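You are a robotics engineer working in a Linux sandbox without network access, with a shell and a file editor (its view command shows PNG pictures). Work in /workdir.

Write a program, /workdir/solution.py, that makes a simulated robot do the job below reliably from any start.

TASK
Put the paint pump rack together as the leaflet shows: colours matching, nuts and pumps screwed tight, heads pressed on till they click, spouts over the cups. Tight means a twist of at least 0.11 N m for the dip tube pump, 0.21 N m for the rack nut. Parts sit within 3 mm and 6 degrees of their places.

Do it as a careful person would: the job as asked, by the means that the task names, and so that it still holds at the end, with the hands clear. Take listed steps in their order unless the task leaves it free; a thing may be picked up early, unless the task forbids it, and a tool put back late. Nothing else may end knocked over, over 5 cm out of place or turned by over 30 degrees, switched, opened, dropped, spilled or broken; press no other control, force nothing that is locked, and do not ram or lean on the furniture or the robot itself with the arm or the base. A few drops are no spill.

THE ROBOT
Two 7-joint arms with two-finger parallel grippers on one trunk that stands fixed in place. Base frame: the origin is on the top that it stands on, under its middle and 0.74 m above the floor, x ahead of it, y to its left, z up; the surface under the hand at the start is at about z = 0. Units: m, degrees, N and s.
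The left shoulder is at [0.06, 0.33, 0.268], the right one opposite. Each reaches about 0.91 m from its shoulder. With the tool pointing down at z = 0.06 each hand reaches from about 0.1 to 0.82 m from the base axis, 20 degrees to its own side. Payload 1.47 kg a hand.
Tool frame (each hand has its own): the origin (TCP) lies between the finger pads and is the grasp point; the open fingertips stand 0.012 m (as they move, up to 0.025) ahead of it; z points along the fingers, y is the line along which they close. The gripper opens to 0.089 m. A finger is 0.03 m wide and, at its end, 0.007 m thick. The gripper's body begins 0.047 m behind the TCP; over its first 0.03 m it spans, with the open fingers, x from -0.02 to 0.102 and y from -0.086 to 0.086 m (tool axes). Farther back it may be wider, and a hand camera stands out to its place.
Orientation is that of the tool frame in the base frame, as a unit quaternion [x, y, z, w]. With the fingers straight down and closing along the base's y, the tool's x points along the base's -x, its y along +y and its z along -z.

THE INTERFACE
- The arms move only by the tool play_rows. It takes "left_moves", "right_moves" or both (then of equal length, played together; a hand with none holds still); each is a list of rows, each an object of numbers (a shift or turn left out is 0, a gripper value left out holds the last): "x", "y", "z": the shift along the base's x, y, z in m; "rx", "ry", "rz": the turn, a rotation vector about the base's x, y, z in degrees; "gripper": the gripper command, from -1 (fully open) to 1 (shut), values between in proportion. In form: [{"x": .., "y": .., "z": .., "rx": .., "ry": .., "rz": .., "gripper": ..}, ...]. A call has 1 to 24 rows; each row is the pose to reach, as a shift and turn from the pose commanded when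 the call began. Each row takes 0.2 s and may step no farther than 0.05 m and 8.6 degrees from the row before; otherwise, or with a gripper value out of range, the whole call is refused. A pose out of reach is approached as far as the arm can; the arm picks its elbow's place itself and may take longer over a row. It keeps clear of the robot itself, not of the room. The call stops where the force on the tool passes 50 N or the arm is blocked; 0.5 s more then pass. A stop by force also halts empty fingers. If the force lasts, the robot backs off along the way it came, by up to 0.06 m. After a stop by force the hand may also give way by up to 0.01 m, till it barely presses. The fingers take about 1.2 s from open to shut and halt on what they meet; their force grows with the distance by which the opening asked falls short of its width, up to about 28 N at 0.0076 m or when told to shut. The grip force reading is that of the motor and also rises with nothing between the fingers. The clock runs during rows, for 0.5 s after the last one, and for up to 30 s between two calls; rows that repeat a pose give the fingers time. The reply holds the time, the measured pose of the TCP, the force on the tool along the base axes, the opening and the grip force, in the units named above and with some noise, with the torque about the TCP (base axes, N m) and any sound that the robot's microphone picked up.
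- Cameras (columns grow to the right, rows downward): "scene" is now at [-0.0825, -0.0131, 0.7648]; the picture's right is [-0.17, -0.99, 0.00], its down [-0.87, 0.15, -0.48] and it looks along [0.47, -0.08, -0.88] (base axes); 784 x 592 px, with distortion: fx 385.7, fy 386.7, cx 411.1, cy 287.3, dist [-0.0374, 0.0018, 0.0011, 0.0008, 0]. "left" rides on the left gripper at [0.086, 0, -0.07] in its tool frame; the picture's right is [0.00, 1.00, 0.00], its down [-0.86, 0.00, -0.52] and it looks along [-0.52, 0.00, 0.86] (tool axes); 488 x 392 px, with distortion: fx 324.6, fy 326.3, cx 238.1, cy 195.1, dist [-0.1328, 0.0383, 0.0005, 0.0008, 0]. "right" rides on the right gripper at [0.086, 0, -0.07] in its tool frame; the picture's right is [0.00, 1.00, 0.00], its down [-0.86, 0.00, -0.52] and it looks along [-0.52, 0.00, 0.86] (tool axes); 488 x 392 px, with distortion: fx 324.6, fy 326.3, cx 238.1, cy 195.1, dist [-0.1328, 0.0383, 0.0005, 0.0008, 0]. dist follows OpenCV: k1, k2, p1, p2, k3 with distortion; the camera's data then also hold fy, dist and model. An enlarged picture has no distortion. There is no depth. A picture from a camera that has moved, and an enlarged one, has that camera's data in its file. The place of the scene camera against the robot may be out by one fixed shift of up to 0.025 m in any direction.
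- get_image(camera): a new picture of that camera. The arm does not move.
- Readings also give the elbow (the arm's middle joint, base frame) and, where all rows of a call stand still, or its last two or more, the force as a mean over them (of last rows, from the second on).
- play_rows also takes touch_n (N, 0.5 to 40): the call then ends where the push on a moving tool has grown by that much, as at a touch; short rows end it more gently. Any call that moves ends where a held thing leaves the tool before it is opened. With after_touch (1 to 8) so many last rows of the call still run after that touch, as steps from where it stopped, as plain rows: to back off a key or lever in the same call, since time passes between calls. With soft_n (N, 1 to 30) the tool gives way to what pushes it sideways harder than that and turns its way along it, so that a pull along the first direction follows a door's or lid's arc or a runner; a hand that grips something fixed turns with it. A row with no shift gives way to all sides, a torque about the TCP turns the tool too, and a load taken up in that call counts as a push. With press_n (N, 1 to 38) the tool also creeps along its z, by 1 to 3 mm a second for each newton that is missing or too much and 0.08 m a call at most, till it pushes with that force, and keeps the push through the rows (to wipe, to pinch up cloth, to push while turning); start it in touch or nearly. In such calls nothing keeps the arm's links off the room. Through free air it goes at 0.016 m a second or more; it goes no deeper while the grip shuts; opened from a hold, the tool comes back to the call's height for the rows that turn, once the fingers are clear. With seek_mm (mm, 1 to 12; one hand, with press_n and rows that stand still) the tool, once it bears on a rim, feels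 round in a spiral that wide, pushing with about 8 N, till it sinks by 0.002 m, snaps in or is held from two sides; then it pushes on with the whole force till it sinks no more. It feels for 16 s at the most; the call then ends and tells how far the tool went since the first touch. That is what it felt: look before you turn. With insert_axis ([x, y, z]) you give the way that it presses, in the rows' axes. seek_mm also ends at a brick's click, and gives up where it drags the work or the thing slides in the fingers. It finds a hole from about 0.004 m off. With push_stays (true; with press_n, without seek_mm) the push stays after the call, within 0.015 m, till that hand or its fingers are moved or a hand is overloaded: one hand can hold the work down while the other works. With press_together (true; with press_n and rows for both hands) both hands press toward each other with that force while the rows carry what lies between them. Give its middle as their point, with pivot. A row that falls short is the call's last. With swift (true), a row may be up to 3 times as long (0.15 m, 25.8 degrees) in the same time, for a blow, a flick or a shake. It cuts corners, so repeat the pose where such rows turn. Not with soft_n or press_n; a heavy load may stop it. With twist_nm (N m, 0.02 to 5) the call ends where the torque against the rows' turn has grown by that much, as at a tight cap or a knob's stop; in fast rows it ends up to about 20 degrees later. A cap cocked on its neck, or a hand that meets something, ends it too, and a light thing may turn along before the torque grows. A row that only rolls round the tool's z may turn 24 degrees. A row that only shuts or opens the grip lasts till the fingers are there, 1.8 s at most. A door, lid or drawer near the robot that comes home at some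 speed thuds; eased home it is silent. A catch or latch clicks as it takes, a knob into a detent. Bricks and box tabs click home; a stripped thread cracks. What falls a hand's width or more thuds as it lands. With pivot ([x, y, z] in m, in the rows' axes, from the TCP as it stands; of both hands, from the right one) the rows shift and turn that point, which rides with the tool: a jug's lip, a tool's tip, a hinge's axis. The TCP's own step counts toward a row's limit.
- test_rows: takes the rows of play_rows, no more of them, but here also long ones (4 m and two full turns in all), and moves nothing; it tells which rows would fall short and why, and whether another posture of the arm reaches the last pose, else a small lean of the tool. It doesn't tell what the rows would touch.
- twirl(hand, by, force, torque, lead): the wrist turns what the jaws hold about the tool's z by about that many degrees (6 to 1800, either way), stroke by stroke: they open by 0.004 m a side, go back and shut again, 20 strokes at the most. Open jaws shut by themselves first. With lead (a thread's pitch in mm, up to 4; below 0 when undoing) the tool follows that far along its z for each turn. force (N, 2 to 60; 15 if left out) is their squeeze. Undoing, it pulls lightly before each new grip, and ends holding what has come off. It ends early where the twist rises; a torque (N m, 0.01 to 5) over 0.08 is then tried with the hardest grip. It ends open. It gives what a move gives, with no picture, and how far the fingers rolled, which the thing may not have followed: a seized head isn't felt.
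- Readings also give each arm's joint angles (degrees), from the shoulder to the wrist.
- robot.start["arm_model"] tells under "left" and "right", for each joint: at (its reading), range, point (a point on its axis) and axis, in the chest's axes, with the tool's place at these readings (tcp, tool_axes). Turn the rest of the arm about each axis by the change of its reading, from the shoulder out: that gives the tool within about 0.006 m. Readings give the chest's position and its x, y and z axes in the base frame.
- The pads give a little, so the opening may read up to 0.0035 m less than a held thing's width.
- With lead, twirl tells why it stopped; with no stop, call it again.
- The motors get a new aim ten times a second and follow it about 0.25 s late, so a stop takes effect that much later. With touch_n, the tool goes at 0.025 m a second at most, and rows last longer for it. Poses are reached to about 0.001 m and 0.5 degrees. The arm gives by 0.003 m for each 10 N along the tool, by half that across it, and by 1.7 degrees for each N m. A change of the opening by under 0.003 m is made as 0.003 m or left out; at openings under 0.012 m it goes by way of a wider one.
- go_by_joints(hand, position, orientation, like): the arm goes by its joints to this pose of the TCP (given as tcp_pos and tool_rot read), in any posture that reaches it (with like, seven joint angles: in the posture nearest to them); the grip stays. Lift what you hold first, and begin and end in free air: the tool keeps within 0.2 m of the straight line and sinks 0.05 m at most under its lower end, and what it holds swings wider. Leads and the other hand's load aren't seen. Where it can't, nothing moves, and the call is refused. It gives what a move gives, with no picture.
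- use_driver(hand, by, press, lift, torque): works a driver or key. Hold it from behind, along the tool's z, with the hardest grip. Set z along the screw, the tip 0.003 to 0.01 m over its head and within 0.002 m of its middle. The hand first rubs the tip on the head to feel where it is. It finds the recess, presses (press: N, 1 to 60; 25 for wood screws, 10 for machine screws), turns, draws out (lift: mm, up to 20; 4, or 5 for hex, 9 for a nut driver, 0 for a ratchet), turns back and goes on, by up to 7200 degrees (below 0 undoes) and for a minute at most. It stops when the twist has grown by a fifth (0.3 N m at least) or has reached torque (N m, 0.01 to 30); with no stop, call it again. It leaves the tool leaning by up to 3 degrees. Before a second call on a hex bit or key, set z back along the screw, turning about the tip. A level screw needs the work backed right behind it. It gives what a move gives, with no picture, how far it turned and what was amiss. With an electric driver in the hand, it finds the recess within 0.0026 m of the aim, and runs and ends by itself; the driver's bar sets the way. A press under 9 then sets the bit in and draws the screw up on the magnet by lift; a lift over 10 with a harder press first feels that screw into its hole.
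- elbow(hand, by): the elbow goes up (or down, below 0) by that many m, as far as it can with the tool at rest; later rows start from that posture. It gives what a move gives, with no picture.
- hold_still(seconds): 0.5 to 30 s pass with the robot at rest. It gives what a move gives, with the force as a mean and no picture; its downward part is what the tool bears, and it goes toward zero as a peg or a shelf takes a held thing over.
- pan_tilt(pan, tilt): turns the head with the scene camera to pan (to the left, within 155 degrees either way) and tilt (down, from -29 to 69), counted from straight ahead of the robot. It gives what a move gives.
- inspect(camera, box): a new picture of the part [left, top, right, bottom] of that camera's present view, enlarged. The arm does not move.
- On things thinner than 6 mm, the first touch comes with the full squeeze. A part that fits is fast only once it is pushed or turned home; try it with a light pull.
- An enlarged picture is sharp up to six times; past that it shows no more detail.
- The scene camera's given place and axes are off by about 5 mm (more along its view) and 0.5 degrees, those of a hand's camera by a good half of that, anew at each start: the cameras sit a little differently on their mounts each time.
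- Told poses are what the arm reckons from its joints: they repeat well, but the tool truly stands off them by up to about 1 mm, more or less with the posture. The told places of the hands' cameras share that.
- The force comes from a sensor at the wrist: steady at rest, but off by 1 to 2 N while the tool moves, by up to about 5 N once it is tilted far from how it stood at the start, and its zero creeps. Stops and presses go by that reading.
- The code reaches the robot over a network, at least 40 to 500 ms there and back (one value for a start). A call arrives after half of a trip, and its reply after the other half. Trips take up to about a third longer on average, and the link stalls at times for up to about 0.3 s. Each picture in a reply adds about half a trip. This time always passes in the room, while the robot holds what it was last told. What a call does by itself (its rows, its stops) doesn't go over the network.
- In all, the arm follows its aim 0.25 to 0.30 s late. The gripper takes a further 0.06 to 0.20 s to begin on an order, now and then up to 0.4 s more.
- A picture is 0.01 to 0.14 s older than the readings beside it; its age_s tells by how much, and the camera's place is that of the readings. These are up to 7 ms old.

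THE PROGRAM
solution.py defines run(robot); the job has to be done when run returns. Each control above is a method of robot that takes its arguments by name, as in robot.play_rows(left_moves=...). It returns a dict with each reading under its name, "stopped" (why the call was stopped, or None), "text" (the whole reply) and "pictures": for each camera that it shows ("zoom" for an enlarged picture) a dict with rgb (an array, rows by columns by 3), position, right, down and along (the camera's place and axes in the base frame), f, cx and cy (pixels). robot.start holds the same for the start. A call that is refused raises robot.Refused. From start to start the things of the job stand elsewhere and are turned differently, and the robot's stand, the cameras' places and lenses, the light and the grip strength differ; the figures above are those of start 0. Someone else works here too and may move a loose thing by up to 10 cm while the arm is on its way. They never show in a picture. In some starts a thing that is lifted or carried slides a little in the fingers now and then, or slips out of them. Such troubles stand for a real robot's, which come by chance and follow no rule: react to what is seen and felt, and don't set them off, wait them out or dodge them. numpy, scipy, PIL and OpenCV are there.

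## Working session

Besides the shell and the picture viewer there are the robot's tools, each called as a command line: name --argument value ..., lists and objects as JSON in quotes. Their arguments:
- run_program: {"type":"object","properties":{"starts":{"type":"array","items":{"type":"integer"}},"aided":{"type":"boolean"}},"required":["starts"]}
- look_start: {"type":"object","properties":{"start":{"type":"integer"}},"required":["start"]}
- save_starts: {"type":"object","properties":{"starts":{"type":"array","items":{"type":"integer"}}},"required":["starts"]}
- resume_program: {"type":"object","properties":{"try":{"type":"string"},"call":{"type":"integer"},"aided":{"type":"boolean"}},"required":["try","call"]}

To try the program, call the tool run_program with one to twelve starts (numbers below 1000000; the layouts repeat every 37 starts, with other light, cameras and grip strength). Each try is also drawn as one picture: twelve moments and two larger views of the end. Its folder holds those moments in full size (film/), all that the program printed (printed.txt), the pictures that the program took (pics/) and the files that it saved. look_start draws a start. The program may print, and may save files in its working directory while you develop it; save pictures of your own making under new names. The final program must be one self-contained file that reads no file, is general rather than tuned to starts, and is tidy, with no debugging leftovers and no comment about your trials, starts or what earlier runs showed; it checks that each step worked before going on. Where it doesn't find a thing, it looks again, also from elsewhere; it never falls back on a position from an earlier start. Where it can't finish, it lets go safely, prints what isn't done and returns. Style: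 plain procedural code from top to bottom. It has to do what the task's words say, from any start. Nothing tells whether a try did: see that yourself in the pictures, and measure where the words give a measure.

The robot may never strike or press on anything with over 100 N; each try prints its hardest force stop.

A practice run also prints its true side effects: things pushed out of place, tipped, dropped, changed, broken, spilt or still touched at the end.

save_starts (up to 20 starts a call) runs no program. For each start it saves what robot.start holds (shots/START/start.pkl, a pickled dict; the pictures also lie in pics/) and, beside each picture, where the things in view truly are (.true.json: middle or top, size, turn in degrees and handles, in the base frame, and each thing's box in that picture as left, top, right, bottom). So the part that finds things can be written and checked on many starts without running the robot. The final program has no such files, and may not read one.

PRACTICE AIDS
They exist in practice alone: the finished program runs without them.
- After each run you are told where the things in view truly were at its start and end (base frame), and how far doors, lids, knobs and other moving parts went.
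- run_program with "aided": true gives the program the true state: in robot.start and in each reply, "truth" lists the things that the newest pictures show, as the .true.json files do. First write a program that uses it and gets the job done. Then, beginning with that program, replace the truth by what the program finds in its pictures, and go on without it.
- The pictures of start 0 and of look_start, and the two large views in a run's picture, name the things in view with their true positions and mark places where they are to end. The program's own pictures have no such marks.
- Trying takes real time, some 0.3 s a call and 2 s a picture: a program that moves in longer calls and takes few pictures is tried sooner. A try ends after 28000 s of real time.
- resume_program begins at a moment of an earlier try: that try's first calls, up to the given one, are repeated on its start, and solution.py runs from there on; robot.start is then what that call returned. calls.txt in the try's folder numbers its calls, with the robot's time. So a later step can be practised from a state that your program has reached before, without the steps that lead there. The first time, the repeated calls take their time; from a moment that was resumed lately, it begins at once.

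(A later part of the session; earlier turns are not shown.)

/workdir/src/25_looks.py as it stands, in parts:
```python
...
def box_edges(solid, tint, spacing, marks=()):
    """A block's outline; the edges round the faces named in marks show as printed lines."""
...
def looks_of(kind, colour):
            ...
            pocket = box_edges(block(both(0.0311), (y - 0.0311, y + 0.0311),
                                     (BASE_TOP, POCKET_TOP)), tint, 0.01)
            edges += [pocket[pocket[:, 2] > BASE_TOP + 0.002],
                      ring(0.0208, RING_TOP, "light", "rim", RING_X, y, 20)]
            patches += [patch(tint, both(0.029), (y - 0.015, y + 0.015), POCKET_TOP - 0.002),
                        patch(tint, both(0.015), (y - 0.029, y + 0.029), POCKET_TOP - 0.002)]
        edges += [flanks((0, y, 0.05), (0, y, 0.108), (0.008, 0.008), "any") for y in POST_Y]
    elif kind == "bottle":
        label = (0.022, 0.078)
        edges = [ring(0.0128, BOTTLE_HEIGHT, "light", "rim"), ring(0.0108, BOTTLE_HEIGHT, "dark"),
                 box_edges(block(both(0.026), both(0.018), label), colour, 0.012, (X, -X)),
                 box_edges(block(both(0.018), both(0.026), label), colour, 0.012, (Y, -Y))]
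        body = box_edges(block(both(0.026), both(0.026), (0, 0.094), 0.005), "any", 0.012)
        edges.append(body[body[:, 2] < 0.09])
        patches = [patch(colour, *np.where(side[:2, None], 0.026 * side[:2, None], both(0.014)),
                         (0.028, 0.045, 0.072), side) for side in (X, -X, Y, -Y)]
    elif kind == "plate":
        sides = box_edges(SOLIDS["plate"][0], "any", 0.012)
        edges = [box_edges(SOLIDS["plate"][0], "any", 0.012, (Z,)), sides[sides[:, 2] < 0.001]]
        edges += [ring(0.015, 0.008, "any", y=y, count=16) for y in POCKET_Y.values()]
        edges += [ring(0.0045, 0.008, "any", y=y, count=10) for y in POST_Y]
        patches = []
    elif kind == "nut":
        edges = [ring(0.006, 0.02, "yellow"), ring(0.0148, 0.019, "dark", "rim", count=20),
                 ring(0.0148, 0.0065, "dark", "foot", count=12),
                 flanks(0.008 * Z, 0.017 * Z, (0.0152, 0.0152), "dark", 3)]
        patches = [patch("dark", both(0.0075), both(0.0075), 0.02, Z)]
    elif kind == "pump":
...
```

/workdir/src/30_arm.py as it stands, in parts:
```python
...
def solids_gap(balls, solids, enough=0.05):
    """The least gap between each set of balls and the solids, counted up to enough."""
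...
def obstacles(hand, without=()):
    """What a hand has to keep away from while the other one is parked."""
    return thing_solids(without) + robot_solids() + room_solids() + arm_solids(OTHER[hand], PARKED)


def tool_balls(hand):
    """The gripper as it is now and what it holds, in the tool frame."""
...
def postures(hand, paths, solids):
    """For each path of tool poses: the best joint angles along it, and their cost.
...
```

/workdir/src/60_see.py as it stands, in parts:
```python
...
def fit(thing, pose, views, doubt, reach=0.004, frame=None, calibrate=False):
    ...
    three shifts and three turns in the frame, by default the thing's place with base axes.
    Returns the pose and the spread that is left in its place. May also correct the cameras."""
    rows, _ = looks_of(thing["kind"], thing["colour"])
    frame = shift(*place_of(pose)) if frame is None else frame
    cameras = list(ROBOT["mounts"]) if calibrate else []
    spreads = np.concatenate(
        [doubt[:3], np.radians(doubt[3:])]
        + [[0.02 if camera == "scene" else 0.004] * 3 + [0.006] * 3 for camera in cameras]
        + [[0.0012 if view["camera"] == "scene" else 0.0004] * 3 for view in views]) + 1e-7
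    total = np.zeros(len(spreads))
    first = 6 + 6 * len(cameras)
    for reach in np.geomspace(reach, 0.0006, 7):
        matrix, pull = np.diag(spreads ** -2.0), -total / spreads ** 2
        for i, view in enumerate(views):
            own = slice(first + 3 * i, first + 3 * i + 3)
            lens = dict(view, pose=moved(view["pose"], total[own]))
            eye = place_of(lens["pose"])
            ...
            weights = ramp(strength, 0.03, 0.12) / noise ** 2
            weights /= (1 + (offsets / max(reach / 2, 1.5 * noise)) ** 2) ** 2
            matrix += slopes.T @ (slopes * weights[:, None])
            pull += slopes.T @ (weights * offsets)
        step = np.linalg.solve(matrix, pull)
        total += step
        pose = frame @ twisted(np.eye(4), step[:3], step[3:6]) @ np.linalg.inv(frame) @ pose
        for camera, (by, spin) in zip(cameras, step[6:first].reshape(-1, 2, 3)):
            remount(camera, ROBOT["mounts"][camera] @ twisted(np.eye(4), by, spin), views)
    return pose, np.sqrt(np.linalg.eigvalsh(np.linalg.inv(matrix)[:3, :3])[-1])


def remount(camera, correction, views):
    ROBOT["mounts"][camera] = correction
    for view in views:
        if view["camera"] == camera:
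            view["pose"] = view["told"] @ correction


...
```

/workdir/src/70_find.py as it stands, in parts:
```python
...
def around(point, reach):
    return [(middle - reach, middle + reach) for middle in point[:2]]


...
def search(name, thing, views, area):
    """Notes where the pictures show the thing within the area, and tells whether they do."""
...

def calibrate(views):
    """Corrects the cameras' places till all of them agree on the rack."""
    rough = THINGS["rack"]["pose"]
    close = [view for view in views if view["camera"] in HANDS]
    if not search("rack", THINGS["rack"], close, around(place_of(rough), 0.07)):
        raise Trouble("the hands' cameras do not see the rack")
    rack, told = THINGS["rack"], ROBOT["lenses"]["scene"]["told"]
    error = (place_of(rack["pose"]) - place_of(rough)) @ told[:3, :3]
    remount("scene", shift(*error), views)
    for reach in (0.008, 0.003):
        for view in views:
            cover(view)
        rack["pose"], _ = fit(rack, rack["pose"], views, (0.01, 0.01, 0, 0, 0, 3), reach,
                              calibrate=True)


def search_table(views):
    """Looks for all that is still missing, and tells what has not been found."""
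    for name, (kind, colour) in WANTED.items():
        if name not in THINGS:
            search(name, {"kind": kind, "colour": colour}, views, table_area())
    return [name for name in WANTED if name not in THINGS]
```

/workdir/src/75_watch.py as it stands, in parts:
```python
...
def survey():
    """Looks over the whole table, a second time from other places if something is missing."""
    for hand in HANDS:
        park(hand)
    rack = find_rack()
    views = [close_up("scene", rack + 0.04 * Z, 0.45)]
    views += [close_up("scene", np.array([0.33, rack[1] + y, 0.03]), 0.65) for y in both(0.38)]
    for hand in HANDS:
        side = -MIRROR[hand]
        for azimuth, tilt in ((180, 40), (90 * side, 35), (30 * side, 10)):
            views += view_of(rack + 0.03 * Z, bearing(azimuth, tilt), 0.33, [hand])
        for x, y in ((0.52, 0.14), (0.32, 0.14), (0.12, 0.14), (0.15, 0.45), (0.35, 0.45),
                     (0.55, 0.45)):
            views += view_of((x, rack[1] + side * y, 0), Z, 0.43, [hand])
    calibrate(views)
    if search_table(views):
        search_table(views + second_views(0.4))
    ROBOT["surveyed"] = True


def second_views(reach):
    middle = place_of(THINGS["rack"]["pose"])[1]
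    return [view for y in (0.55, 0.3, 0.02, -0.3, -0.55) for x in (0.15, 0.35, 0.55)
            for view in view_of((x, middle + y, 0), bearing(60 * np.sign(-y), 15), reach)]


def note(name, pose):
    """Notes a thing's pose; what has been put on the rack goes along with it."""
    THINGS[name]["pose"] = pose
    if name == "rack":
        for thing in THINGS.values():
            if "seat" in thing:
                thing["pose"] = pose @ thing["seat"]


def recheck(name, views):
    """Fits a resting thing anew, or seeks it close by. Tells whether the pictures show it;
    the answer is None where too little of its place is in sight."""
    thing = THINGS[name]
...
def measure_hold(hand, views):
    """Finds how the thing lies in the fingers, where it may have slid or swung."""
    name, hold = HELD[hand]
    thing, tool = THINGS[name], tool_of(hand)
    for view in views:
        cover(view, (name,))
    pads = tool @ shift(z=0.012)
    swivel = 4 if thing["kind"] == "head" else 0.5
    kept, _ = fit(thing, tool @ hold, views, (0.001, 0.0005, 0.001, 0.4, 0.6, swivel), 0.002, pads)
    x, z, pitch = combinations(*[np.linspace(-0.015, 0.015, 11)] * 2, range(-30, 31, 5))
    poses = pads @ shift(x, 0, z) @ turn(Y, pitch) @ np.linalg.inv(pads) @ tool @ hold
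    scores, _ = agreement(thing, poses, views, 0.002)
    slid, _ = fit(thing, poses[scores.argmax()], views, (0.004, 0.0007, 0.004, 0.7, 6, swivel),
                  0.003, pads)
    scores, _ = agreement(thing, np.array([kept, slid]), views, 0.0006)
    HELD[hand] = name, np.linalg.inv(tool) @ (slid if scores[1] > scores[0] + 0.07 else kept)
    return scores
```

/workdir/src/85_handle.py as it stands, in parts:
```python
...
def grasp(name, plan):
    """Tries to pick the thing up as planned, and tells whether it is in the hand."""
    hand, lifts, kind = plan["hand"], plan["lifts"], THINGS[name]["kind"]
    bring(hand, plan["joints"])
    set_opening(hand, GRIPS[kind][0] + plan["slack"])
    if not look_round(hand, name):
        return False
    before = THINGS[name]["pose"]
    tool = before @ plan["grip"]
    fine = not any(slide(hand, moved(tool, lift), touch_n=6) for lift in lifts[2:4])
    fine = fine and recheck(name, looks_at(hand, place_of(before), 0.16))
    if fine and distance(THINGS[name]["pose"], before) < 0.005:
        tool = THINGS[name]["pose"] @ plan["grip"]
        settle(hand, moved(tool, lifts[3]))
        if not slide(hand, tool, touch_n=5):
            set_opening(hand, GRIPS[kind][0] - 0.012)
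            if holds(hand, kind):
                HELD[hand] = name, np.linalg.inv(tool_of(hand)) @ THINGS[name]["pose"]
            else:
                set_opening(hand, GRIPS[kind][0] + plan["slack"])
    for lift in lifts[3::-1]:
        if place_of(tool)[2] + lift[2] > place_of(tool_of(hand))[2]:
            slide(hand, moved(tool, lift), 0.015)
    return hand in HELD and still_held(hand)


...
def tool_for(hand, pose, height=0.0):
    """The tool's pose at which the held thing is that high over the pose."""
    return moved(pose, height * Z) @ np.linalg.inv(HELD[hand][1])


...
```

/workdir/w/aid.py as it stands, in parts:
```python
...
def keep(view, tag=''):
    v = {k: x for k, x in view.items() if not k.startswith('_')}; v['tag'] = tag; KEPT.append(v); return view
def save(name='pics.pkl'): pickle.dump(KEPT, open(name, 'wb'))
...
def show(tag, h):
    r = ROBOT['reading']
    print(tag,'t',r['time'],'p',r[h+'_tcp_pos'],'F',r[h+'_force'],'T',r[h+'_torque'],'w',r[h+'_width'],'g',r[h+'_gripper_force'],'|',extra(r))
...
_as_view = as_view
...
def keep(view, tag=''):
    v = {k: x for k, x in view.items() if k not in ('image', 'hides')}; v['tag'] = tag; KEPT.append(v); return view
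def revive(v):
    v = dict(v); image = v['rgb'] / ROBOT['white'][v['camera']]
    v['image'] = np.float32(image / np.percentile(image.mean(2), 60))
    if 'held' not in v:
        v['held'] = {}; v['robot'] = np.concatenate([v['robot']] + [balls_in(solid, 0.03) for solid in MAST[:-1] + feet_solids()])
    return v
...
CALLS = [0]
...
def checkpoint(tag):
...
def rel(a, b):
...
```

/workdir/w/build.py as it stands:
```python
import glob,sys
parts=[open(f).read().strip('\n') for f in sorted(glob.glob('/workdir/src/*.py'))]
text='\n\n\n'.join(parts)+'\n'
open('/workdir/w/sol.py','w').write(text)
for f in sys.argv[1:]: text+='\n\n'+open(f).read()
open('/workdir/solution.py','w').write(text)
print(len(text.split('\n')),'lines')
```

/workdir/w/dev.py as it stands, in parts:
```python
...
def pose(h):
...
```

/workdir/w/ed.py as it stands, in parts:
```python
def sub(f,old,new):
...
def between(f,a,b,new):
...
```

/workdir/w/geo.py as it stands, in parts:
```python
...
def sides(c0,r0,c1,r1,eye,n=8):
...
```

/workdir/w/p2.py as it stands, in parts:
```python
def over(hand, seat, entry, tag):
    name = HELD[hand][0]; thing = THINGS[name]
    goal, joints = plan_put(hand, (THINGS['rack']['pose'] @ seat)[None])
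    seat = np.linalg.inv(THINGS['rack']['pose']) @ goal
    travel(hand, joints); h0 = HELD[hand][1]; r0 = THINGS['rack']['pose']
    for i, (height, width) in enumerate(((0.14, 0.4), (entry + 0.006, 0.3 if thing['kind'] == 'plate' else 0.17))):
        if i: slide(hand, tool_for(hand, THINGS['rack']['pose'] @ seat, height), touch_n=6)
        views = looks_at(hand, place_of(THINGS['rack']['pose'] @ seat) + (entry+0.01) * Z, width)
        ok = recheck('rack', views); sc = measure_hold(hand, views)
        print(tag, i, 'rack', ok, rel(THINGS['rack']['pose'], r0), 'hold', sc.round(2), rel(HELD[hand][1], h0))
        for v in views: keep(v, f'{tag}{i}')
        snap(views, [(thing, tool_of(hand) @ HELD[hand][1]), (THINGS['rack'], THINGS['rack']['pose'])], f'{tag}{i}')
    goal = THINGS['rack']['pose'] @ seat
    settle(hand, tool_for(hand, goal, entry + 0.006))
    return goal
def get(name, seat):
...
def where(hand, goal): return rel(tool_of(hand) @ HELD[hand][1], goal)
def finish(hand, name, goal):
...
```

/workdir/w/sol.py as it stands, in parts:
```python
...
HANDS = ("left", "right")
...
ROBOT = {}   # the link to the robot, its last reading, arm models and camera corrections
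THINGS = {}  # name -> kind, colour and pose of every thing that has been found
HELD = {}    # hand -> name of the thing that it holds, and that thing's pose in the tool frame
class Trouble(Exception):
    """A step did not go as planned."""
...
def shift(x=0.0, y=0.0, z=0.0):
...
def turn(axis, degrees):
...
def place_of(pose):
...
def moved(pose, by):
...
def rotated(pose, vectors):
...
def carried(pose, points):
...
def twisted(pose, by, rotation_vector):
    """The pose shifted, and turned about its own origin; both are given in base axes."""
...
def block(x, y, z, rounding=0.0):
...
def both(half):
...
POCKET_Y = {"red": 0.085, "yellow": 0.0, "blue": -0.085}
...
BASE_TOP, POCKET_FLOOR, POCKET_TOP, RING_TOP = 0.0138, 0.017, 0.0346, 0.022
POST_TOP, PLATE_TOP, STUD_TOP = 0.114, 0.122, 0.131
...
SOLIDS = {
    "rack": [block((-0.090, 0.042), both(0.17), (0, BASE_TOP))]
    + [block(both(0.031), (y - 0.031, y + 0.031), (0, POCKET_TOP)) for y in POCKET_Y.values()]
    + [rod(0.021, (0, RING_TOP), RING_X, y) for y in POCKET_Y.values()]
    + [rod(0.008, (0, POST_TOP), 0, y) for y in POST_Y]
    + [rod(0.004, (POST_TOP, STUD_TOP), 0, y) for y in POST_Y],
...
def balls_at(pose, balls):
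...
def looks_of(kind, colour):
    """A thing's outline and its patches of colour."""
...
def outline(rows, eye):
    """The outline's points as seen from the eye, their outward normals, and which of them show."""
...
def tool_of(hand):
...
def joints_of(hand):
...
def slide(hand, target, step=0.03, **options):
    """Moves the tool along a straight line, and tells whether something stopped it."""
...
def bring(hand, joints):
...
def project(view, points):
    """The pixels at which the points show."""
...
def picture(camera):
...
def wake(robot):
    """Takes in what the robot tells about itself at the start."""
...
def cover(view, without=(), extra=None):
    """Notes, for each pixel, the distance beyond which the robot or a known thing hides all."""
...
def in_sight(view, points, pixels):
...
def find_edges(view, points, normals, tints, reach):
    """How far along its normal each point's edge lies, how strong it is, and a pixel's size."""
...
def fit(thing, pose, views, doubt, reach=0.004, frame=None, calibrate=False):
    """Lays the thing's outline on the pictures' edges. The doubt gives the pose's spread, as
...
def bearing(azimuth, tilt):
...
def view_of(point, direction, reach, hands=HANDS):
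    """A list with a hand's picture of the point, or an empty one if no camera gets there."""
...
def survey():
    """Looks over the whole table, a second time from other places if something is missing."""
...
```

View /workdir/w/m.png

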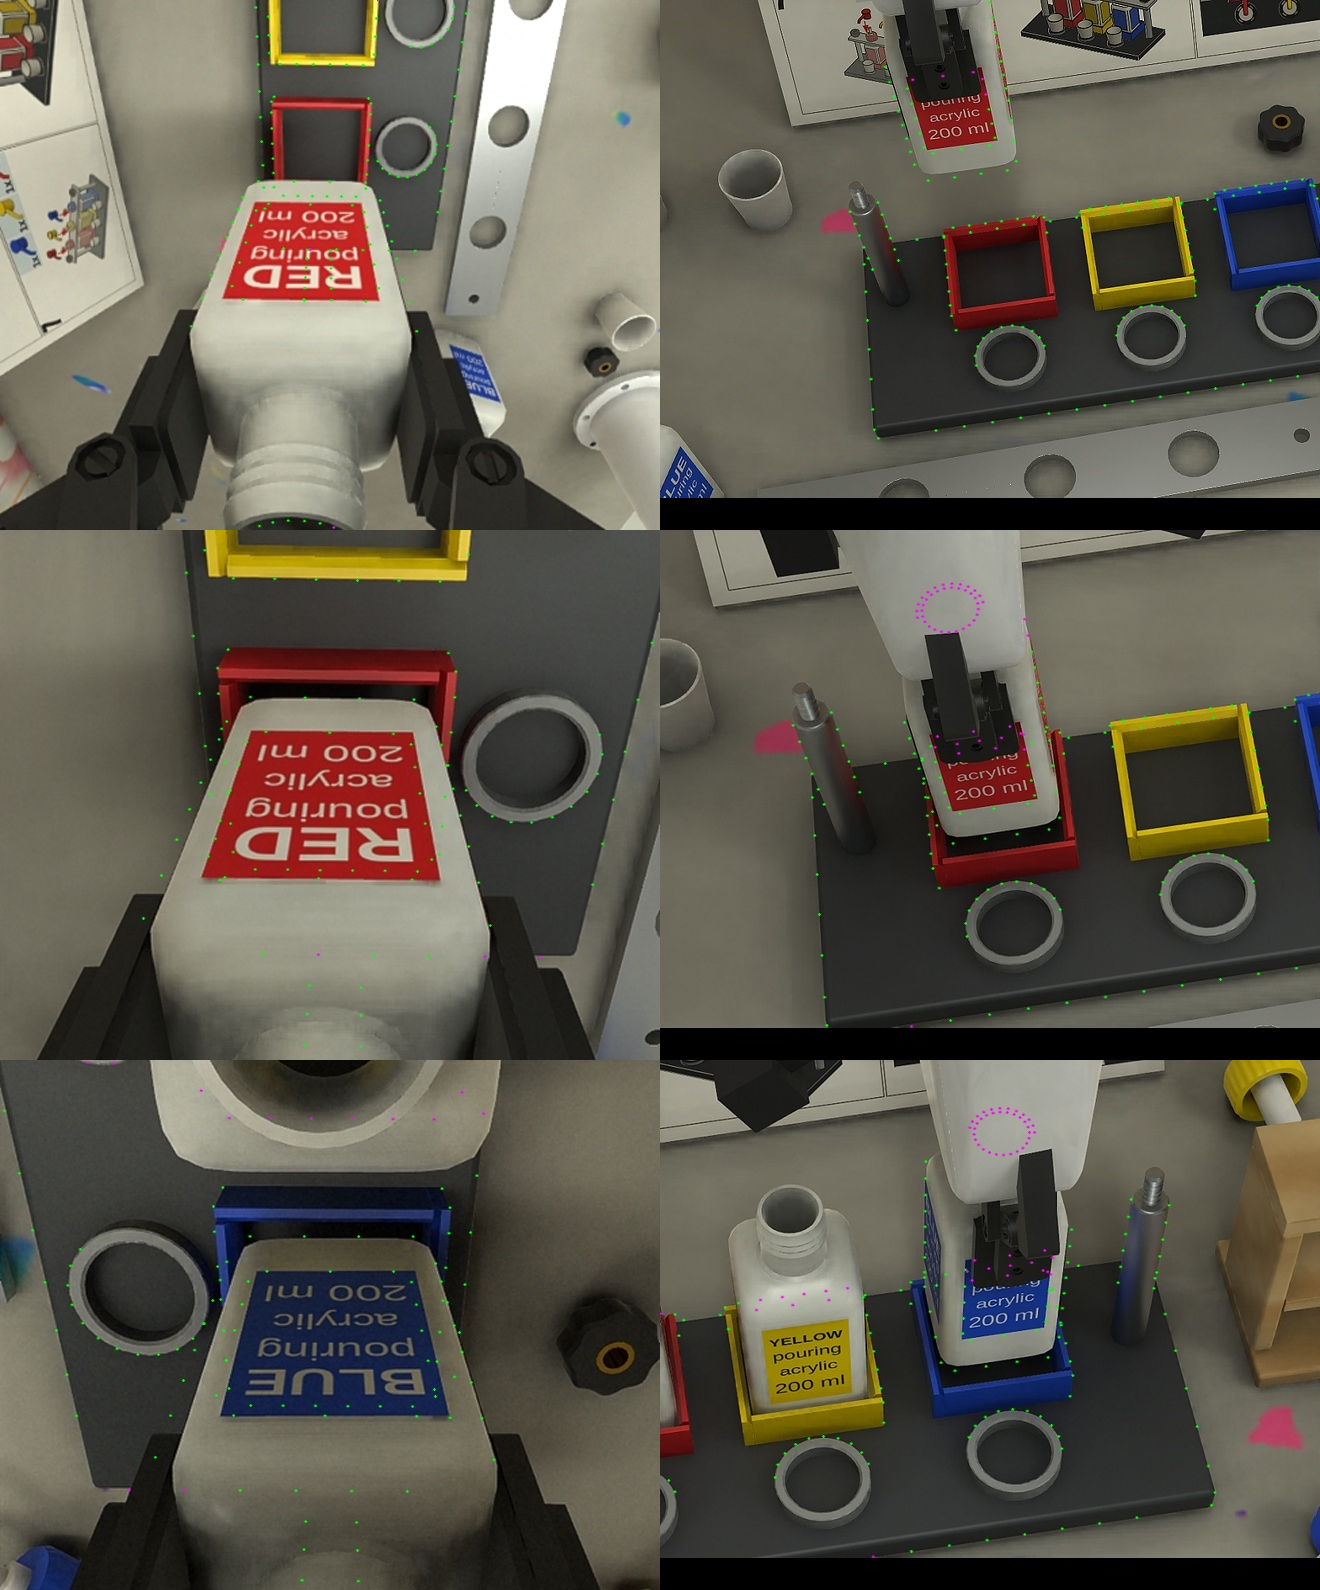

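```bash
cd /workdir && cat >> w/aid.py <<'EOF'
TAG = ['']
def as_view(camera, picture):
    v = _as_view(camera, picture); v['rgb'] = picture['rgb']; v['n'] = CALLS[0]
    if CALLS[0]: keep(v, TAG[0])
    return v
EOF
sed -i "/for v in views: keep/d" w/p2.py
cat > w/p3.py <<'EOF'
def run(robot):
    wake(robot); TAG[0] = 'survey'; survey(); checkpoint('survey')
    pickle.dump(([], robot.start), open('truth.pkl', 'wb'))
    try:
        rack = THINGS['rack']['pose']
        for hand in HANDS:
            for z in (0.09, 0.17):
                TAG[0] = f'roll{z}'
                for roll in (-135, -45, 45, 135):
                    tool = moved(rack @ shift(-0.02), z * Z) @ turn(Z, roll) @ turn(Y, 180)
                    if solids_gap(balls_at(tool, tool_balls(hand)), obstacles(hand)) < 0.012: print('skip', hand, z, roll); continue
                    j, c = postures(hand, tool[None, None], obstacles(hand))
                    if np.isinf(c[0]): print('far', hand, z, roll); continue
                    bring(hand, j[0, 0]); picture(hand)
            TAG[0] = 'tilt'
            for az in (180, 90, 270):
                view_of(place_of(rack) + 0.02 * Z, bearing(az, 62), 0.2, [hand])
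    finally: save()
EOF
python3 w/build.py w/aid.py w/p2.py w/p3.py
```

```text
1580 lines
```

run_program --starts '[0,38,78,116]'

```text
start 0: the program ran to its end; ended at 212 s after 100 calls; force stops 0; side effects: none; picture: runs/017_start0/film.png
truly, at the start (base frame, m): pump rack base middle [0.39, -0.05, 0.066], turned -90.0 degrees; square bottle middle [0.382, 0.174, 0.061], turned -170.0 degrees; drip cup middle [0.138, 0.184, 0.02], turned 9.0 degrees; square bottle middle [0.151, -0.047, 0.061], turned -59.0 degrees; drip cup middle [0.504, 0.182, 0.02], turned 179.0 degrees; square bottle middle [0.291, 0.241, 0.061], turned 158.0 degrees; drip cup middle [0.513, 0.262, 0.02], turned -99.0 degrees; neck plate middle [0.28, 0.021, 0.004], turned -89.0 degrees; dip tube pump middle [0.424, -0.52, 0.019], turned -20.0 degrees; pump head middle [0.586, -0.402, 0.014], turned 90.0 degrees; dip tube pump middle [0.517, -0.302, 0.019], turned -168.0 degrees; pump head middle [0.193, -0.264, 0.014], turned 53.0 degrees; dip tube pump middle [0.312, -0.299, 0.015], turned -53.0 degrees; pump head middle [0.17, -0.362, 0.014], turned -21.0 degrees; rack nut middle [0.131, 0.244, 0.01], turned 92.0 degrees; rack nut middle [0.506, -0.159, 0.01], turned 161.0 degrees
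truly, at the end (base frame, m): pump rack base middle [0.39, -0.05, 0.066], turned -90.0 degrees; square bottle middle [0.382, 0.174, 0.061], turned -170.0 degrees; drip cup middle [0.138, 0.184, 0.02], turned 9.0 degrees; square bottle middle [0.151, -0.047, 0.061], turned -59.0 degrees; drip cup middle [0.504, 0.182, 0.02], turned 179.0 degrees; square bottle middle [0.291, 0.241, 0.061], turned 158.0 degrees; drip cup middle [0.513, 0.262, 0.02], turned -99.0 degrees; neck plate middle [0.28, 0.021, 0.004], turned -89.0 degrees; dip tube pump middle [0.424, -0.52, 0.019], turned -20.0 degrees; pump head middle [0.586, -0.402, 0.014], turned 90.0 degrees; pump head middle [0.193, -0.264, 0.014], turned 53.0 degrees; dip tube pump middle [0.312, -0.299, 0.015], turned -53.0 degrees; pump head middle [0.17, -0.362, 0.014], turned -21.0 degrees; rack nut middle [0.131, 0.244, 0.01], turned 92.0 degrees; rack nut middle [0.506, -0.159, 0.01], turned 161.0 degrees; drying stand middle [0.424, -0.365, 0.054], turned -90.0 degrees
CP survey 50 t 82.0 real 144
far left 0.09 -45
far left 0.17 -45
far right 0.09 45
far right 0.17 45

start 38: the program ran to its end; ended at 187 s after 101 calls; force stops 0; side effects: none; picture: runs/017_start38/film.png
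truly, at the start (base frame, m): pump rack base middle [0.436, -0.07, 0.066], turned -92.0 degrees; square bottle middle [0.5, 0.179, 0.061], turned 67.0 degrees; drip cup middle [0.245, 0.217, 0.02], turned -17.0 degrees; square bottle middle [0.296, 0.379, 0.061], turned -69.0 degrees; drip cup middle [0.162, 0.065, 0.02], turned 96.0 degrees; square bottle middle [0.343, 0.216, 0.061], turned -24.0 degrees; drip cup middle [0.224, 0.138, 0.02], turned 71.0 degrees; neck plate middle [0.31, -0.065, 0.004], turned -92.0 degrees; dip tube pump middle [0.377, -0.286, 0.017], turned -146.0 degrees; pump head middle [0.33, -0.387, 0.014], turned 91.0 degrees; dip tube pump middle [0.511, -0.514, 0.019], turned -121.0 degrees; pump head middle [0.192, -0.14, 0.014], turned 148.0 degrees; dip tube pump middle [0.322, -0.213, 0.027], turned 37.0 degrees; pump head middle [0.541, -0.407, 0.014], turned 152.0 degrees; rack nut middle [0.099, -0.002, 0.01], turned -9.0 degrees; rack nut middle [0.109, -0.077, 0.01], turned 125.0 degrees
truly, at the end (base frame, m): pump rack base middle [0.436, -0.07, 0.066], turned -92.0 degrees; square bottle middle [0.5, 0.179, 0.061], turned 67.0 degrees; drip cup middle [0.245, 0.217, 0.02], turned -17.0 degrees; square bottle middle [0.296, 0.379, 0.061], turned -69.0 degrees; drip cup middle [0.162, 0.065, 0.02], turned 96.0 degrees; square bottle middle [0.343, 0.216, 0.061], turned -24.0 degrees; drip cup middle [0.224, 0.138, 0.02], turned 71.0 degrees; neck plate middle [0.31, -0.065, 0.004], turned -92.0 degrees; dip tube pump middle [0.377, -0.286, 0.017], turned -146.0 degrees; pump head middle [0.33, -0.387, 0.014], turned 91.0 degrees; dip tube pump middle [0.511, -0.514, 0.019], turned -121.0 degrees; pump head middle [0.192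, -0.14, 0.014], turned 148.0 degrees; dip tube pump middle [0.322, -0.213, 0.027], turned 37.0 degrees; rack nut middle [0.099, -0.002, 0.01], turned -9.0 degrees; rack nut middle [0.109, -0.077, 0.01], turned 125.0 degrees; leaflet middle [0.647, -0.129, 0.133], turned -97.0 degrees
CP survey 53 t 77.2 real 140
far left 0.09 -45
far left 0.17 -45
far right 0.09 45
far right 0.17 45

start 78: the program ran to its end; ended at 237 s after 110 calls; force stops 0; side effects: none; picture: runs/017_start78/film.png
truly, at the start (base frame, m): pump rack base middle [0.412, 0.189, 0.066], turned -96.0 degrees; square bottle middle [0.448, 0.632, 0.061], turned -142.0 degrees; drip cup middle [0.185, 0.385, 0.02], turned 103.0 degrees; square bottle middle [0.248, 0.532, 0.061], turned 147.0 degrees; drip cup middle [0.313, 0.445, 0.02], turned -119.0 degrees; square bottle middle [0.4, 0.489, 0.061], turned 132.0 degrees; drip cup middle [0.252, 0.361, 0.02], turned -161.0 degrees; neck plate middle [0.271, 0.147, 0.004], turned -88.0 degrees; dip tube pump middle [0.156, -0.162, 0.019], turned -50.0 degrees; pump head middle [0.247, -0.281, 0.014], turned -99.0 degrees; dip tube pump middle [0.327, -0.282, 0.019], turned -121.0 degrees; pump head middle [0.177, -0.089, 0.014], turned -96.0 degrees; dip tube pump middle [0.225, -0.166, 0.017], turned -37.0 degrees; pump head middle [0.16, 0.002, 0.014], turned -133.0 degrees; rack nut middle [0.173, 0.282, 0.01], turned 50.0 degrees; rack nut middle [0.481, -0.033, 0.01], turned -147.0 degrees
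truly, at the end (base frame, m): pump rack base middle [0.412, 0.189, 0.066], turned -96.0 degrees; square bottle middle [0.448, 0.632, 0.061], turned -142.0 degrees; drip cup middle [0.185, 0.385, 0.02], turned 103.0 degrees; square bottle middle [0.248, 0.532, 0.061], turned 147.0 degrees; drip cup middle [0.313, 0.445, 0.02], turned -119.0 degrees; square bottle middle [0.4, 0.489, 0.061], turned 132.0 degrees; drip cup middle [0.252, 0.361, 0.02], turned -161.0 degrees; neck plate middle [0.271, 0.147, 0.004], turned -88.0 degrees; dip tube pump middle [0.156, -0.162, 0.019], turned -50.0 degrees; pump head middle [0.247, -0.281, 0.014], turned -99.0 degrees; dip tube pump middle [0.327, -0.282, 0.019], turned -121.0 degrees; pump head middle [0.177, -0.089, 0.014], turned -96.0 degrees; dip tube pump middle [0.225, -0.166, 0.017], turned -37.0 degrees; pump head middle [0.16, 0.002, 0.014], turned -133.0 degrees; rack nut middle [0.173, 0.282, 0.01], turned 50.0 degrees; rack nut middle [0.481, -0.033, 0.01], turned -147.0 degrees
CP survey 54 t 89.7 real 147

start 116: the program ran to its end; ended at 213 s after 100 calls; force stops 0; side effects: none; picture: runs/017_start116/film.png
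truly, at the start (base frame, m): pump rack base middle [0.39, 0.05, 0.066], turned -90.0 degrees; square bottle middle [0.482, 0.465, 0.061], turned -40.0 degrees; drip cup middle [0.443, 0.289, 0.02], turned 60.0 degrees; square bottle middle [0.57, 0.342, 0.061], turned 137.0 degrees; drip cup middle [0.318, 0.428, 0.02], turned -50.0 degrees; square bottle middle [0.324, 0.346, 0.061], turned -122.0 degrees; drip cup middle [0.095, 0.037, 0.02], turned -119.0 degrees; neck plate middle [0.234, -0.007, 0.004], turned -98.0 degrees; dip tube pump middle [0.4, -0.432, 0.019], turned 38.0 degrees; pump head middle [0.109, -0.19, 0.014], turned 64.0 degrees; dip tube pump middle [0.475, -0.422, 0.019], turned 52.0 degrees; pump head middle [0.135, -0.052, 0.014], turned -176.0 degrees; dip tube pump middle [0.252, -0.121, 0.019], turned 12.0 degrees; pump head middle [0.234, -0.254, 0.014], turned -158.0 degrees; rack nut middle [0.149, 0.216, 0.01], turned 154.0 degrees; rack nut middle [0.369, -0.257, 0.01], turned -58.0 degrees
truly, at the end (base frame, m): pump rack base middle [0.39, 0.05, 0.066], turned -90.0 degrees; square bottle middle [0.482, 0.465, 0.061], turned -40.0 degrees; drip cup middle [0.443, 0.289, 0.02], turned 60.0 degrees; square bottle middle [0.57, 0.342, 0.061], turned 137.0 degrees; drip cup middle [0.318, 0.428, 0.02], turned -50.0 degrees; square bottle middle [0.324, 0.346, 0.061], turned -122.0 degrees; drip cup middle [0.095, 0.037, 0.02], turned -119.0 degrees; neck plate middle [0.234, -0.007, 0.004], turned -98.0 degrees; dip tube pump middle [0.4, -0.432, 0.019], turned 38.0 degrees; pump head middle [0.109, -0.19, 0.014], turned 64.0 degrees; dip tube pump middle [0.475, -0.422, 0.019], turned 52.0 degrees; pump head middle [0.135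, -0.052, 0.014], turned -176.0 degrees; dip tube pump middle [0.252, -0.121, 0.019], turned 12.0 degrees; pump head middle [0.234, -0.254, 0.014], turned -158.0 degrees; rack nut middle [0.149, 0.216, 0.01], turned 154.0 degrees; rack nut middle [0.369, -0.257, 0.01], turned -58.0 degrees
CP survey 52 t 86.8 real 146
far left 0.09 -45
far left 0.17 -45
far right 0.09 45
far right 0.17 45
```

```bash
cd /workdir/w && cat >> off.py <<'EOF'
def load(d, state='survey'):
    d = '/workdir/runs/' + d
    t, h, r, c = pickle.load(open(f'{d}/state_{state}.pkl', 'rb')); THINGS.clear(); HELD.clear(); THINGS.update(t); HELD.update(h); ROBOT.update(r)
    V = [revive(v) for v in pickle.load(open(d + '/pics.pkl', 'rb'))]
    for v in V: v['pose'] = v['told'] @ ROBOT['mounts'][v['camera']]
    return V
def mounts(): return {c: rel(m, np.eye(4)) for c, m in ROBOT['mounts'].items()}
def residuals(thing, pose, views, reach=0.0015):
    rows, _ = looks_of(thing['kind'], thing['colour']); out = []
    for k, v in enumerate(views):
        p, n, sh = outline(rows, (place_of(v['pose']) - place_of(pose)) @ pose[:3, :3]); P, N = carried(pose, p), rotated(pose, n)
        sh &= in_sight(v, P, project(v, P))
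        if sh.sum() < 6: continue
        off, st, px = find_edges(v, P[sh], N[sh], rows[sh, 15:18], reach)
        out += [(k, i, o, s, *nn) for i, o, s, nn in zip(np.flatnonzero(sh), off, st, n[sh]) if s > 0.08]
    return np.array(out), rows
EOF
cat > t6.py <<'EOF'
from off import *
R=[]
for d in ('017_start0','017_start38','017_start78','017_start116'):
    V=load(d); rack=THINGS['rack']; print(d,'survey',place_of(rack['pose']),mounts())
    for v in V: cover(v)
    for reach in (0.004,0.002): rack['pose'],_=fit(rack,rack['pose'],V,(0.01,0.01,0,0,0,3),reach,calibrate=True)
    print('  all',place_of(rack['pose']),mounts())
    C=[v for v in V if v['tag']!='survey']
    print('  per view',' '.join(str(np.round(rel(fit(rack,rack['pose'],[v],(.004,.004,.004,0,0,0),.002)[0],rack['pose'])[0],1).tolist()).replace(' ','') for v in C))
    r,rows=residuals(rack,rack['pose'],C);R.append(r)
r=np.concatenate(R);P=rows[r[:,1].astype(int)]
def grp(p):
    x,y,z=p[:3]
    if p[18]: return 'post'
    if abs(z-RING_TOP)<1e-5 and x<-0.035: return 'ring'
    if z>BASE_TOP+.001: return 'pocket '+('vert' if abs(p[5])>.5 else 'top-x' if abs(p[4])>.5 else 'top-y')
    return 'base '+('vert' if abs(p[5])>.5 else ('top' if z>.01 else 'bot')+(' y' if abs(p[3])>.5 else ' x+' if x>0 else ' x-'))
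G=np.array([grp(p) for p in P])
for g in sorted(set(G)):
    m=G==g;o=r[m,2]*1e3;nz=np.abs(r[m,6]);A=np.c_[np.sqrt(1-nz**2),nz];ok=np.abs(o-np.median(o))<1
    print(g,m.sum(),np.percentile(o,[25,50,75]).round(2),'radial/vertical',np.linalg.lstsq(A[ok],o[ok],rcond=1e-2)[0].round(2))
EOF
OMP_NUM_THREADS=1 python3 t6.py
```

```text
017_start0 survey [ 0.4153 -0.0496 -0.    ] {'left': ([3.4, -0.6, 3.0], [-0.1, 0.4, -0.4]), 'right': ([2.8, -0.6, -4.7], [-0.2, -0.3, -0.0]), 'scene': ([1.5, 1.5, 20.0], [0.3, 0.1, 0.0])}
  all [ 0.4147 -0.0497  0.    ] {'left': ([4.4, -0.4, 2.0], [-0.1, 0.2, -0.4]), 'right': ([0.7, -1.2, -5.5], [-0.3, -0.1, -0.0]), 'scene': ([1.8, 2.5, 20.1], [0.3, 0.1, 0.1])}
  per view [-0.8,0.0,-0.3] [-1.4,-0.5,-0.2] [-0.4,-0.1,0.0] [-1.1,-0.2,-0.5] [-1.2,-0.4,-0.2] [-0.7,-0.0,0.1] [0.3,-0.3,0.0] [-0.3,-1.3,-0.1] [-0.3,1.2,0.5] [0.1,-0.2,-0.0] [-0.4,0.0,0.1] [0.3,-0.0,0.2] [-0.2,-0.1,-0.1] [-0.2,0.1,0.2] [-0.0,0.2,-0.0] [1.2,0.6,0.3] [0.3,-1.4,0.4] [0.1,0.8,0.8]
017_start38 survey [ 0.4613 -0.0709  0.    ] {'left': ([-1.6, -2.8, -0.3], [-0.0, 0.1, -0.0]), 'right': ([0.8, 0.9, 3.7], [-0.5, -0.1, 0.1]), 'scene': ([3.1, 19.4, 9.9], [0.2, -0.3, -0.0])}
  all [ 0.461  -0.0709  0.    ] {'left': ([-1.1, -3.2, -0.9], [-0.1, 0.1, -0.0]), 'right': ([0.2, 0.5, 3.1], [-0.5, -0.0, 0.1]), 'scene': ([2.9, 20.8, 10.1], [0.3, -0.2, -0.0])}
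  per view [0.2,0.2,0.2] [-0.9,0.5,-0.2] [-0.2,0.4,-0.1] [-0.2,0.1,0.3] [-0.5,0.4,-0.0] [-0.3,0.5,0.0] [1.2,0.5,-0.0] [-0.2,-0.6,-0.0] [0.8,1.9,0.8] [-0.0,-0.6,-0.1] [-0.9,0.0,-0.1] [-0.2,-0.5,0.1] [-0.3,-0.5,-0.0] [-0.9,-0.0,0.2] [-0.4,-0.4,0.3] [0.6,0.1,0.0] [-0.2,-1.5,0.0] [-0.3,0.5,-0.1]
017_start78 survey [0.4363 0.1871 0.    ] {'left': ([-1.2, -3.4, 3.4], [0.1, 0.2, 0.3]), 'right': ([1.6, -1.3, 7.9], [-0.3, -0.1, 0.2]), 'scene': ([8.2, 12.1, 10.7], [0.2, 0.5, -0.2])}
  all [0.4356 0.1871 0.    ] {'left': ([-0.7, -3.7, 2.6], [0.0, 0.1, 0.3]), 'right': ([0.0, -2.0, 7.0], [-0.5, 0.1, 0.2]), 'scene': ([8.0, 13.1, 10.4], [0.2, 0.5, -0.2])}
  per view [-0.6,0.9,0.1] [-1.5,0.7,-0.2] [-1.1,0.6,0.0] [-0.6,0.9,0.2] [-1.2,0.5,0.0] [-1.5,0.4,-0.1] [-1.0,0.6,-0.2] [-0.6,0.7,0.2] [1.0,1.5,-0.2] [0.3,-1.1,0.2] [-0.8,1.7,0.8] [0.7,-0.8,0.2] [-0.2,-1.0,-0.1] [-0.1,-1.0,0.2] [0.6,-0.6,0.2] [0.3,-1.2,0.0] [-0.1,-1.4,-0.2] [0.1,-0.8,0.1] [0.4,-0.2,0.1] [1.5,-0.1,-0.1] [1.3,-1.1,0.2] [0.1,-0.3,0.3]
017_start116 survey [0.4143 0.0496 0.    ] {'left': ([-1.1, -1.4, 1.2], [-0.3, 0.3, -0.1]), 'right': ([2.8, 2.3, 5.8], [-0.3, -0.1, 0.1]), 'scene': ([-2.0, 26.5, 1.5], [-0.0, -0.1, 0.3])}
  all [0.4138 0.0495 0.    ] {'left': ([0.1, -1.8, 0.5], [-0.3, 0.1, -0.1]), 'right': ([2.0, 1.1, 5.6], [-0.5, -0.0, 0.0]), 'scene': ([-1.2, 28.2, 1.7], [0.1, -0.1, 0.3])}
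  per view [0.5,-0.2,0.2] [-0.2,0.1,0.2] [0.6,-0.3,0.4] [0.2,-0.1,0.0] [0.1,0.2,-0.0] [0.1,0.2,0.5] [1.9,0.0,0.2] [0.3,-1.8,0.1] [0.7,1.5,0.5] [-0.5,-0.2,0.2] [-1.8,0.1,-0.3] [-0.7,-0.5,0.1] [-0.9,-0.4,-0.1] [-1.6,0.1,-0.1] [-1.1,-0.4,0.0] [0.2,0.5,-0.2] [-0.2,-1.1,0.1] [-1.4,0.9,0.5]
base bot x+ 243 [-0.5   0.05  0.43] radial/vertical [0.02 0.  ]
base bot x- 85 [-1.32 -0.69 -0.11] radial/vertical [-0.39 -0.85]
base bot y 8 [0.49 0.59 0.81] radial/vertical [0.39 1.11]
base top x+ 657 [-0.55 -0.06  0.49] radial/vertical [-0.03  0.01]
base top x- 943 [-0.13  0.28  0.76] radial/vertical [ 0.64 -0.67]
base top y 281 [-0.56 -0.18  0.32] radial/vertical [-0.91  0.43]
base vert 33 [-0.55 -0.14  0.39] radial/vertical [-0.07  0.  ]
pocket top-x 1453 [-0.5  -0.05  0.52] radial/vertical [-0.04 -0.09]
pocket top-y 1364 [-0.39  0.05  0.54] radial/vertical [ 0.15 -0.1 ]
pocket vert 748 [-0.74 -0.24  0.18] radial/vertical [-0.26  0.  ]
post 369 [-0.57 -0.05  0.4 ] radial/vertical [-0.04  0.  ]
ring 2304 [-0.15  0.22  0.65] radial/vertical [-0.07  0.63]
```

```bash
cd /workdir && python3 - <<'EOF'
import sys; sys.path.insert(0,'w')
from ed import *
sub('60_see.py','[[0.0012 if view["camera"] == "scene" else 0.0004] * 3 for view in views]','[[0.002 if view["camera"] == "scene" else 0.0006] * 3 for view in views]')
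sub('60_see.py','''            remount(camera, ROBOT["mounts"][camera] @ twisted(np.eye(4), by, spin), views)
''','''            remount(camera, ROBOT["mounts"][camera] @ twisted(np.eye(4), by, spin), views)
''')
sub('25_looks.py','''        body = box_edges(block(both(0.026), both(0.026), (0, 0.094), 0.005), "any", 0.012)''','''        body = box_edges(block(both(0.026), both(0.026), (0.0006, 0.094), 0.008), "any", 0.012)''')
sub('25_looks.py','label = (0.022, 0.078)','label = (0.022, 0.0775)')
sub('25_looks.py','''        sides = box_edges(SOLIDS["plate"][0], "any", 0.012)
        edges = [box_edges(SOLIDS["plate"][0], "any", 0.012, (Z,)), sides[sides[:, 2] < 0.001]]
''','''        edges = [box_edges(SOLIDS["plate"][0], "any", 0.012, (Z,))]
''')
between('70_find.py','def calibrate(views):','def search_table','''def align_cameras(views):
    """Corrects the cameras' places till all of them agree on the rack."""
    rack = THINGS["rack"]
    for reach in (0.008, 0.003):
        for view in views:
            cover(view)
        rack["pose"], _ = fit(rack, rack["pose"], views, (0.01, 0.01, 0, 0, 0, 3), reach,
                              calibrate=True)


def calibrate(views):
    """Finds the rack with the hands' cameras, and by it where the head's camera truly is."""
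    rough = THINGS["rack"]["pose"]
    close = [view for view in views if view["camera"] in HANDS]
    if not search("rack", THINGS["rack"], close, around(place_of(rough), 0.07)):
        raise Trouble("the hands' cameras do not see the rack")
    error = place_of(THINGS["rack"]["pose"]) - place_of(rough)
    remount("scene", shift(*error @ ROBOT["lenses"]["scene"]["told"][:3, :3]), views)
    align_cameras(views)


''')
sub('75_watch.py','''    ROBOT["surveyed"] = True


''','''    ROBOT["surveyed"] = True
    align_cameras(views + [view for hand in HANDS for view in rolled_views(hand)])


def rolled_views(hand):
    """Close pictures of the rack, taken from one place with the wrist rolled all round."""
    rolls = np.array([-135, -45, 45, 135]) * np.sign(joints_of(hand)[6] or 1) * -1
    for height in (0.09, 0.13, 0.17, 0.21):
        tool = THINGS["rack"]["pose"] @ shift(-0.02, 0, height) @ turn(Y, 180)
        tools, solids = tool @ turn(Z, np.arange(0, 360, 20)), obstacles(hand)
        joints, costs = postures(hand, tools[:, None], solids)
        if costs.min() < np.inf and solids_gap(balls_at(tools, tool_balls(hand)), solids).min() > 0.01:
            views = []
            for roll in rolls:
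                bring(hand, np.r_[joints[costs.argmin(), 0, :6], roll])
                views.append(picture(hand))
            return views
    return []


''')
sub('75_watch.py','''    HELD[hand] = name, np.linalg.inv(tool) @ (slid if scores[1] > scores[0] + 0.07 else kept)
    return scores''','''    print("  hold", scores.round(2), rel(kept, tool @ hold), rel(slid, tool @ hold))
    return scores''')
sub('85_handle.py','''                HELD[hand] = name, np.linalg.inv(tool_of(hand)) @ THINGS[name]["pose"]
''','''                HELD[hand] = name, np.linalg.inv(plan["grip"])
''')
s=open('w/p2.py').read()
s=s.replace("print(tag, i, 'rack', ok, rel(THINGS['rack']['pose'], r0), 'hold', sc.round(2), rel(HELD[hand][1], h0))","print(tag, i, 'rack', ok, rel(THINGS['rack']['pose'], r0))")
open('w/p2.py','w').write(s)
EOF
cat > w/p3.py <<'EOF'
def run(robot):
    try:
        wake(robot); survey(); print(mounts()); checkpoint('survey')
        for c, y in POCKET_Y.items():
            name = c + ' bottle'; seat = shift(0, y, POCKET_FLOOR); TAG[0] = name
            hand = get(name, seat); goal = over(hand, seat, 0.0176, c)
            s = slide(hand, tool_for(hand, goal, -0.004), touch_n=6); print(' down', s, where(hand, goal))
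            finish(hand, name, goal)
        checkpoint('bottles'); TAG[0] = 'plate'
        seat = shift(z=POST_TOP); hand = get('plate', seat); goal = over(hand, seat, 0.025, 'plate'); checkpoint('plate_over')
        s = slide(hand, tool_for(hand, goal, -0.004), touch_n=6); print(' down', s, where(hand, goal)); show('', hand)
        checkpoint('plate_down')
    finally: save()
EOF
echo "def mounts(): return {c: rel(m, np.eye(4)) for c, m in ROBOT['mounts'].items()}" >> w/aid.py
python3 w/build.py w/aid.py w/p2.py w/p3.py
```

```text
1597 lines
```

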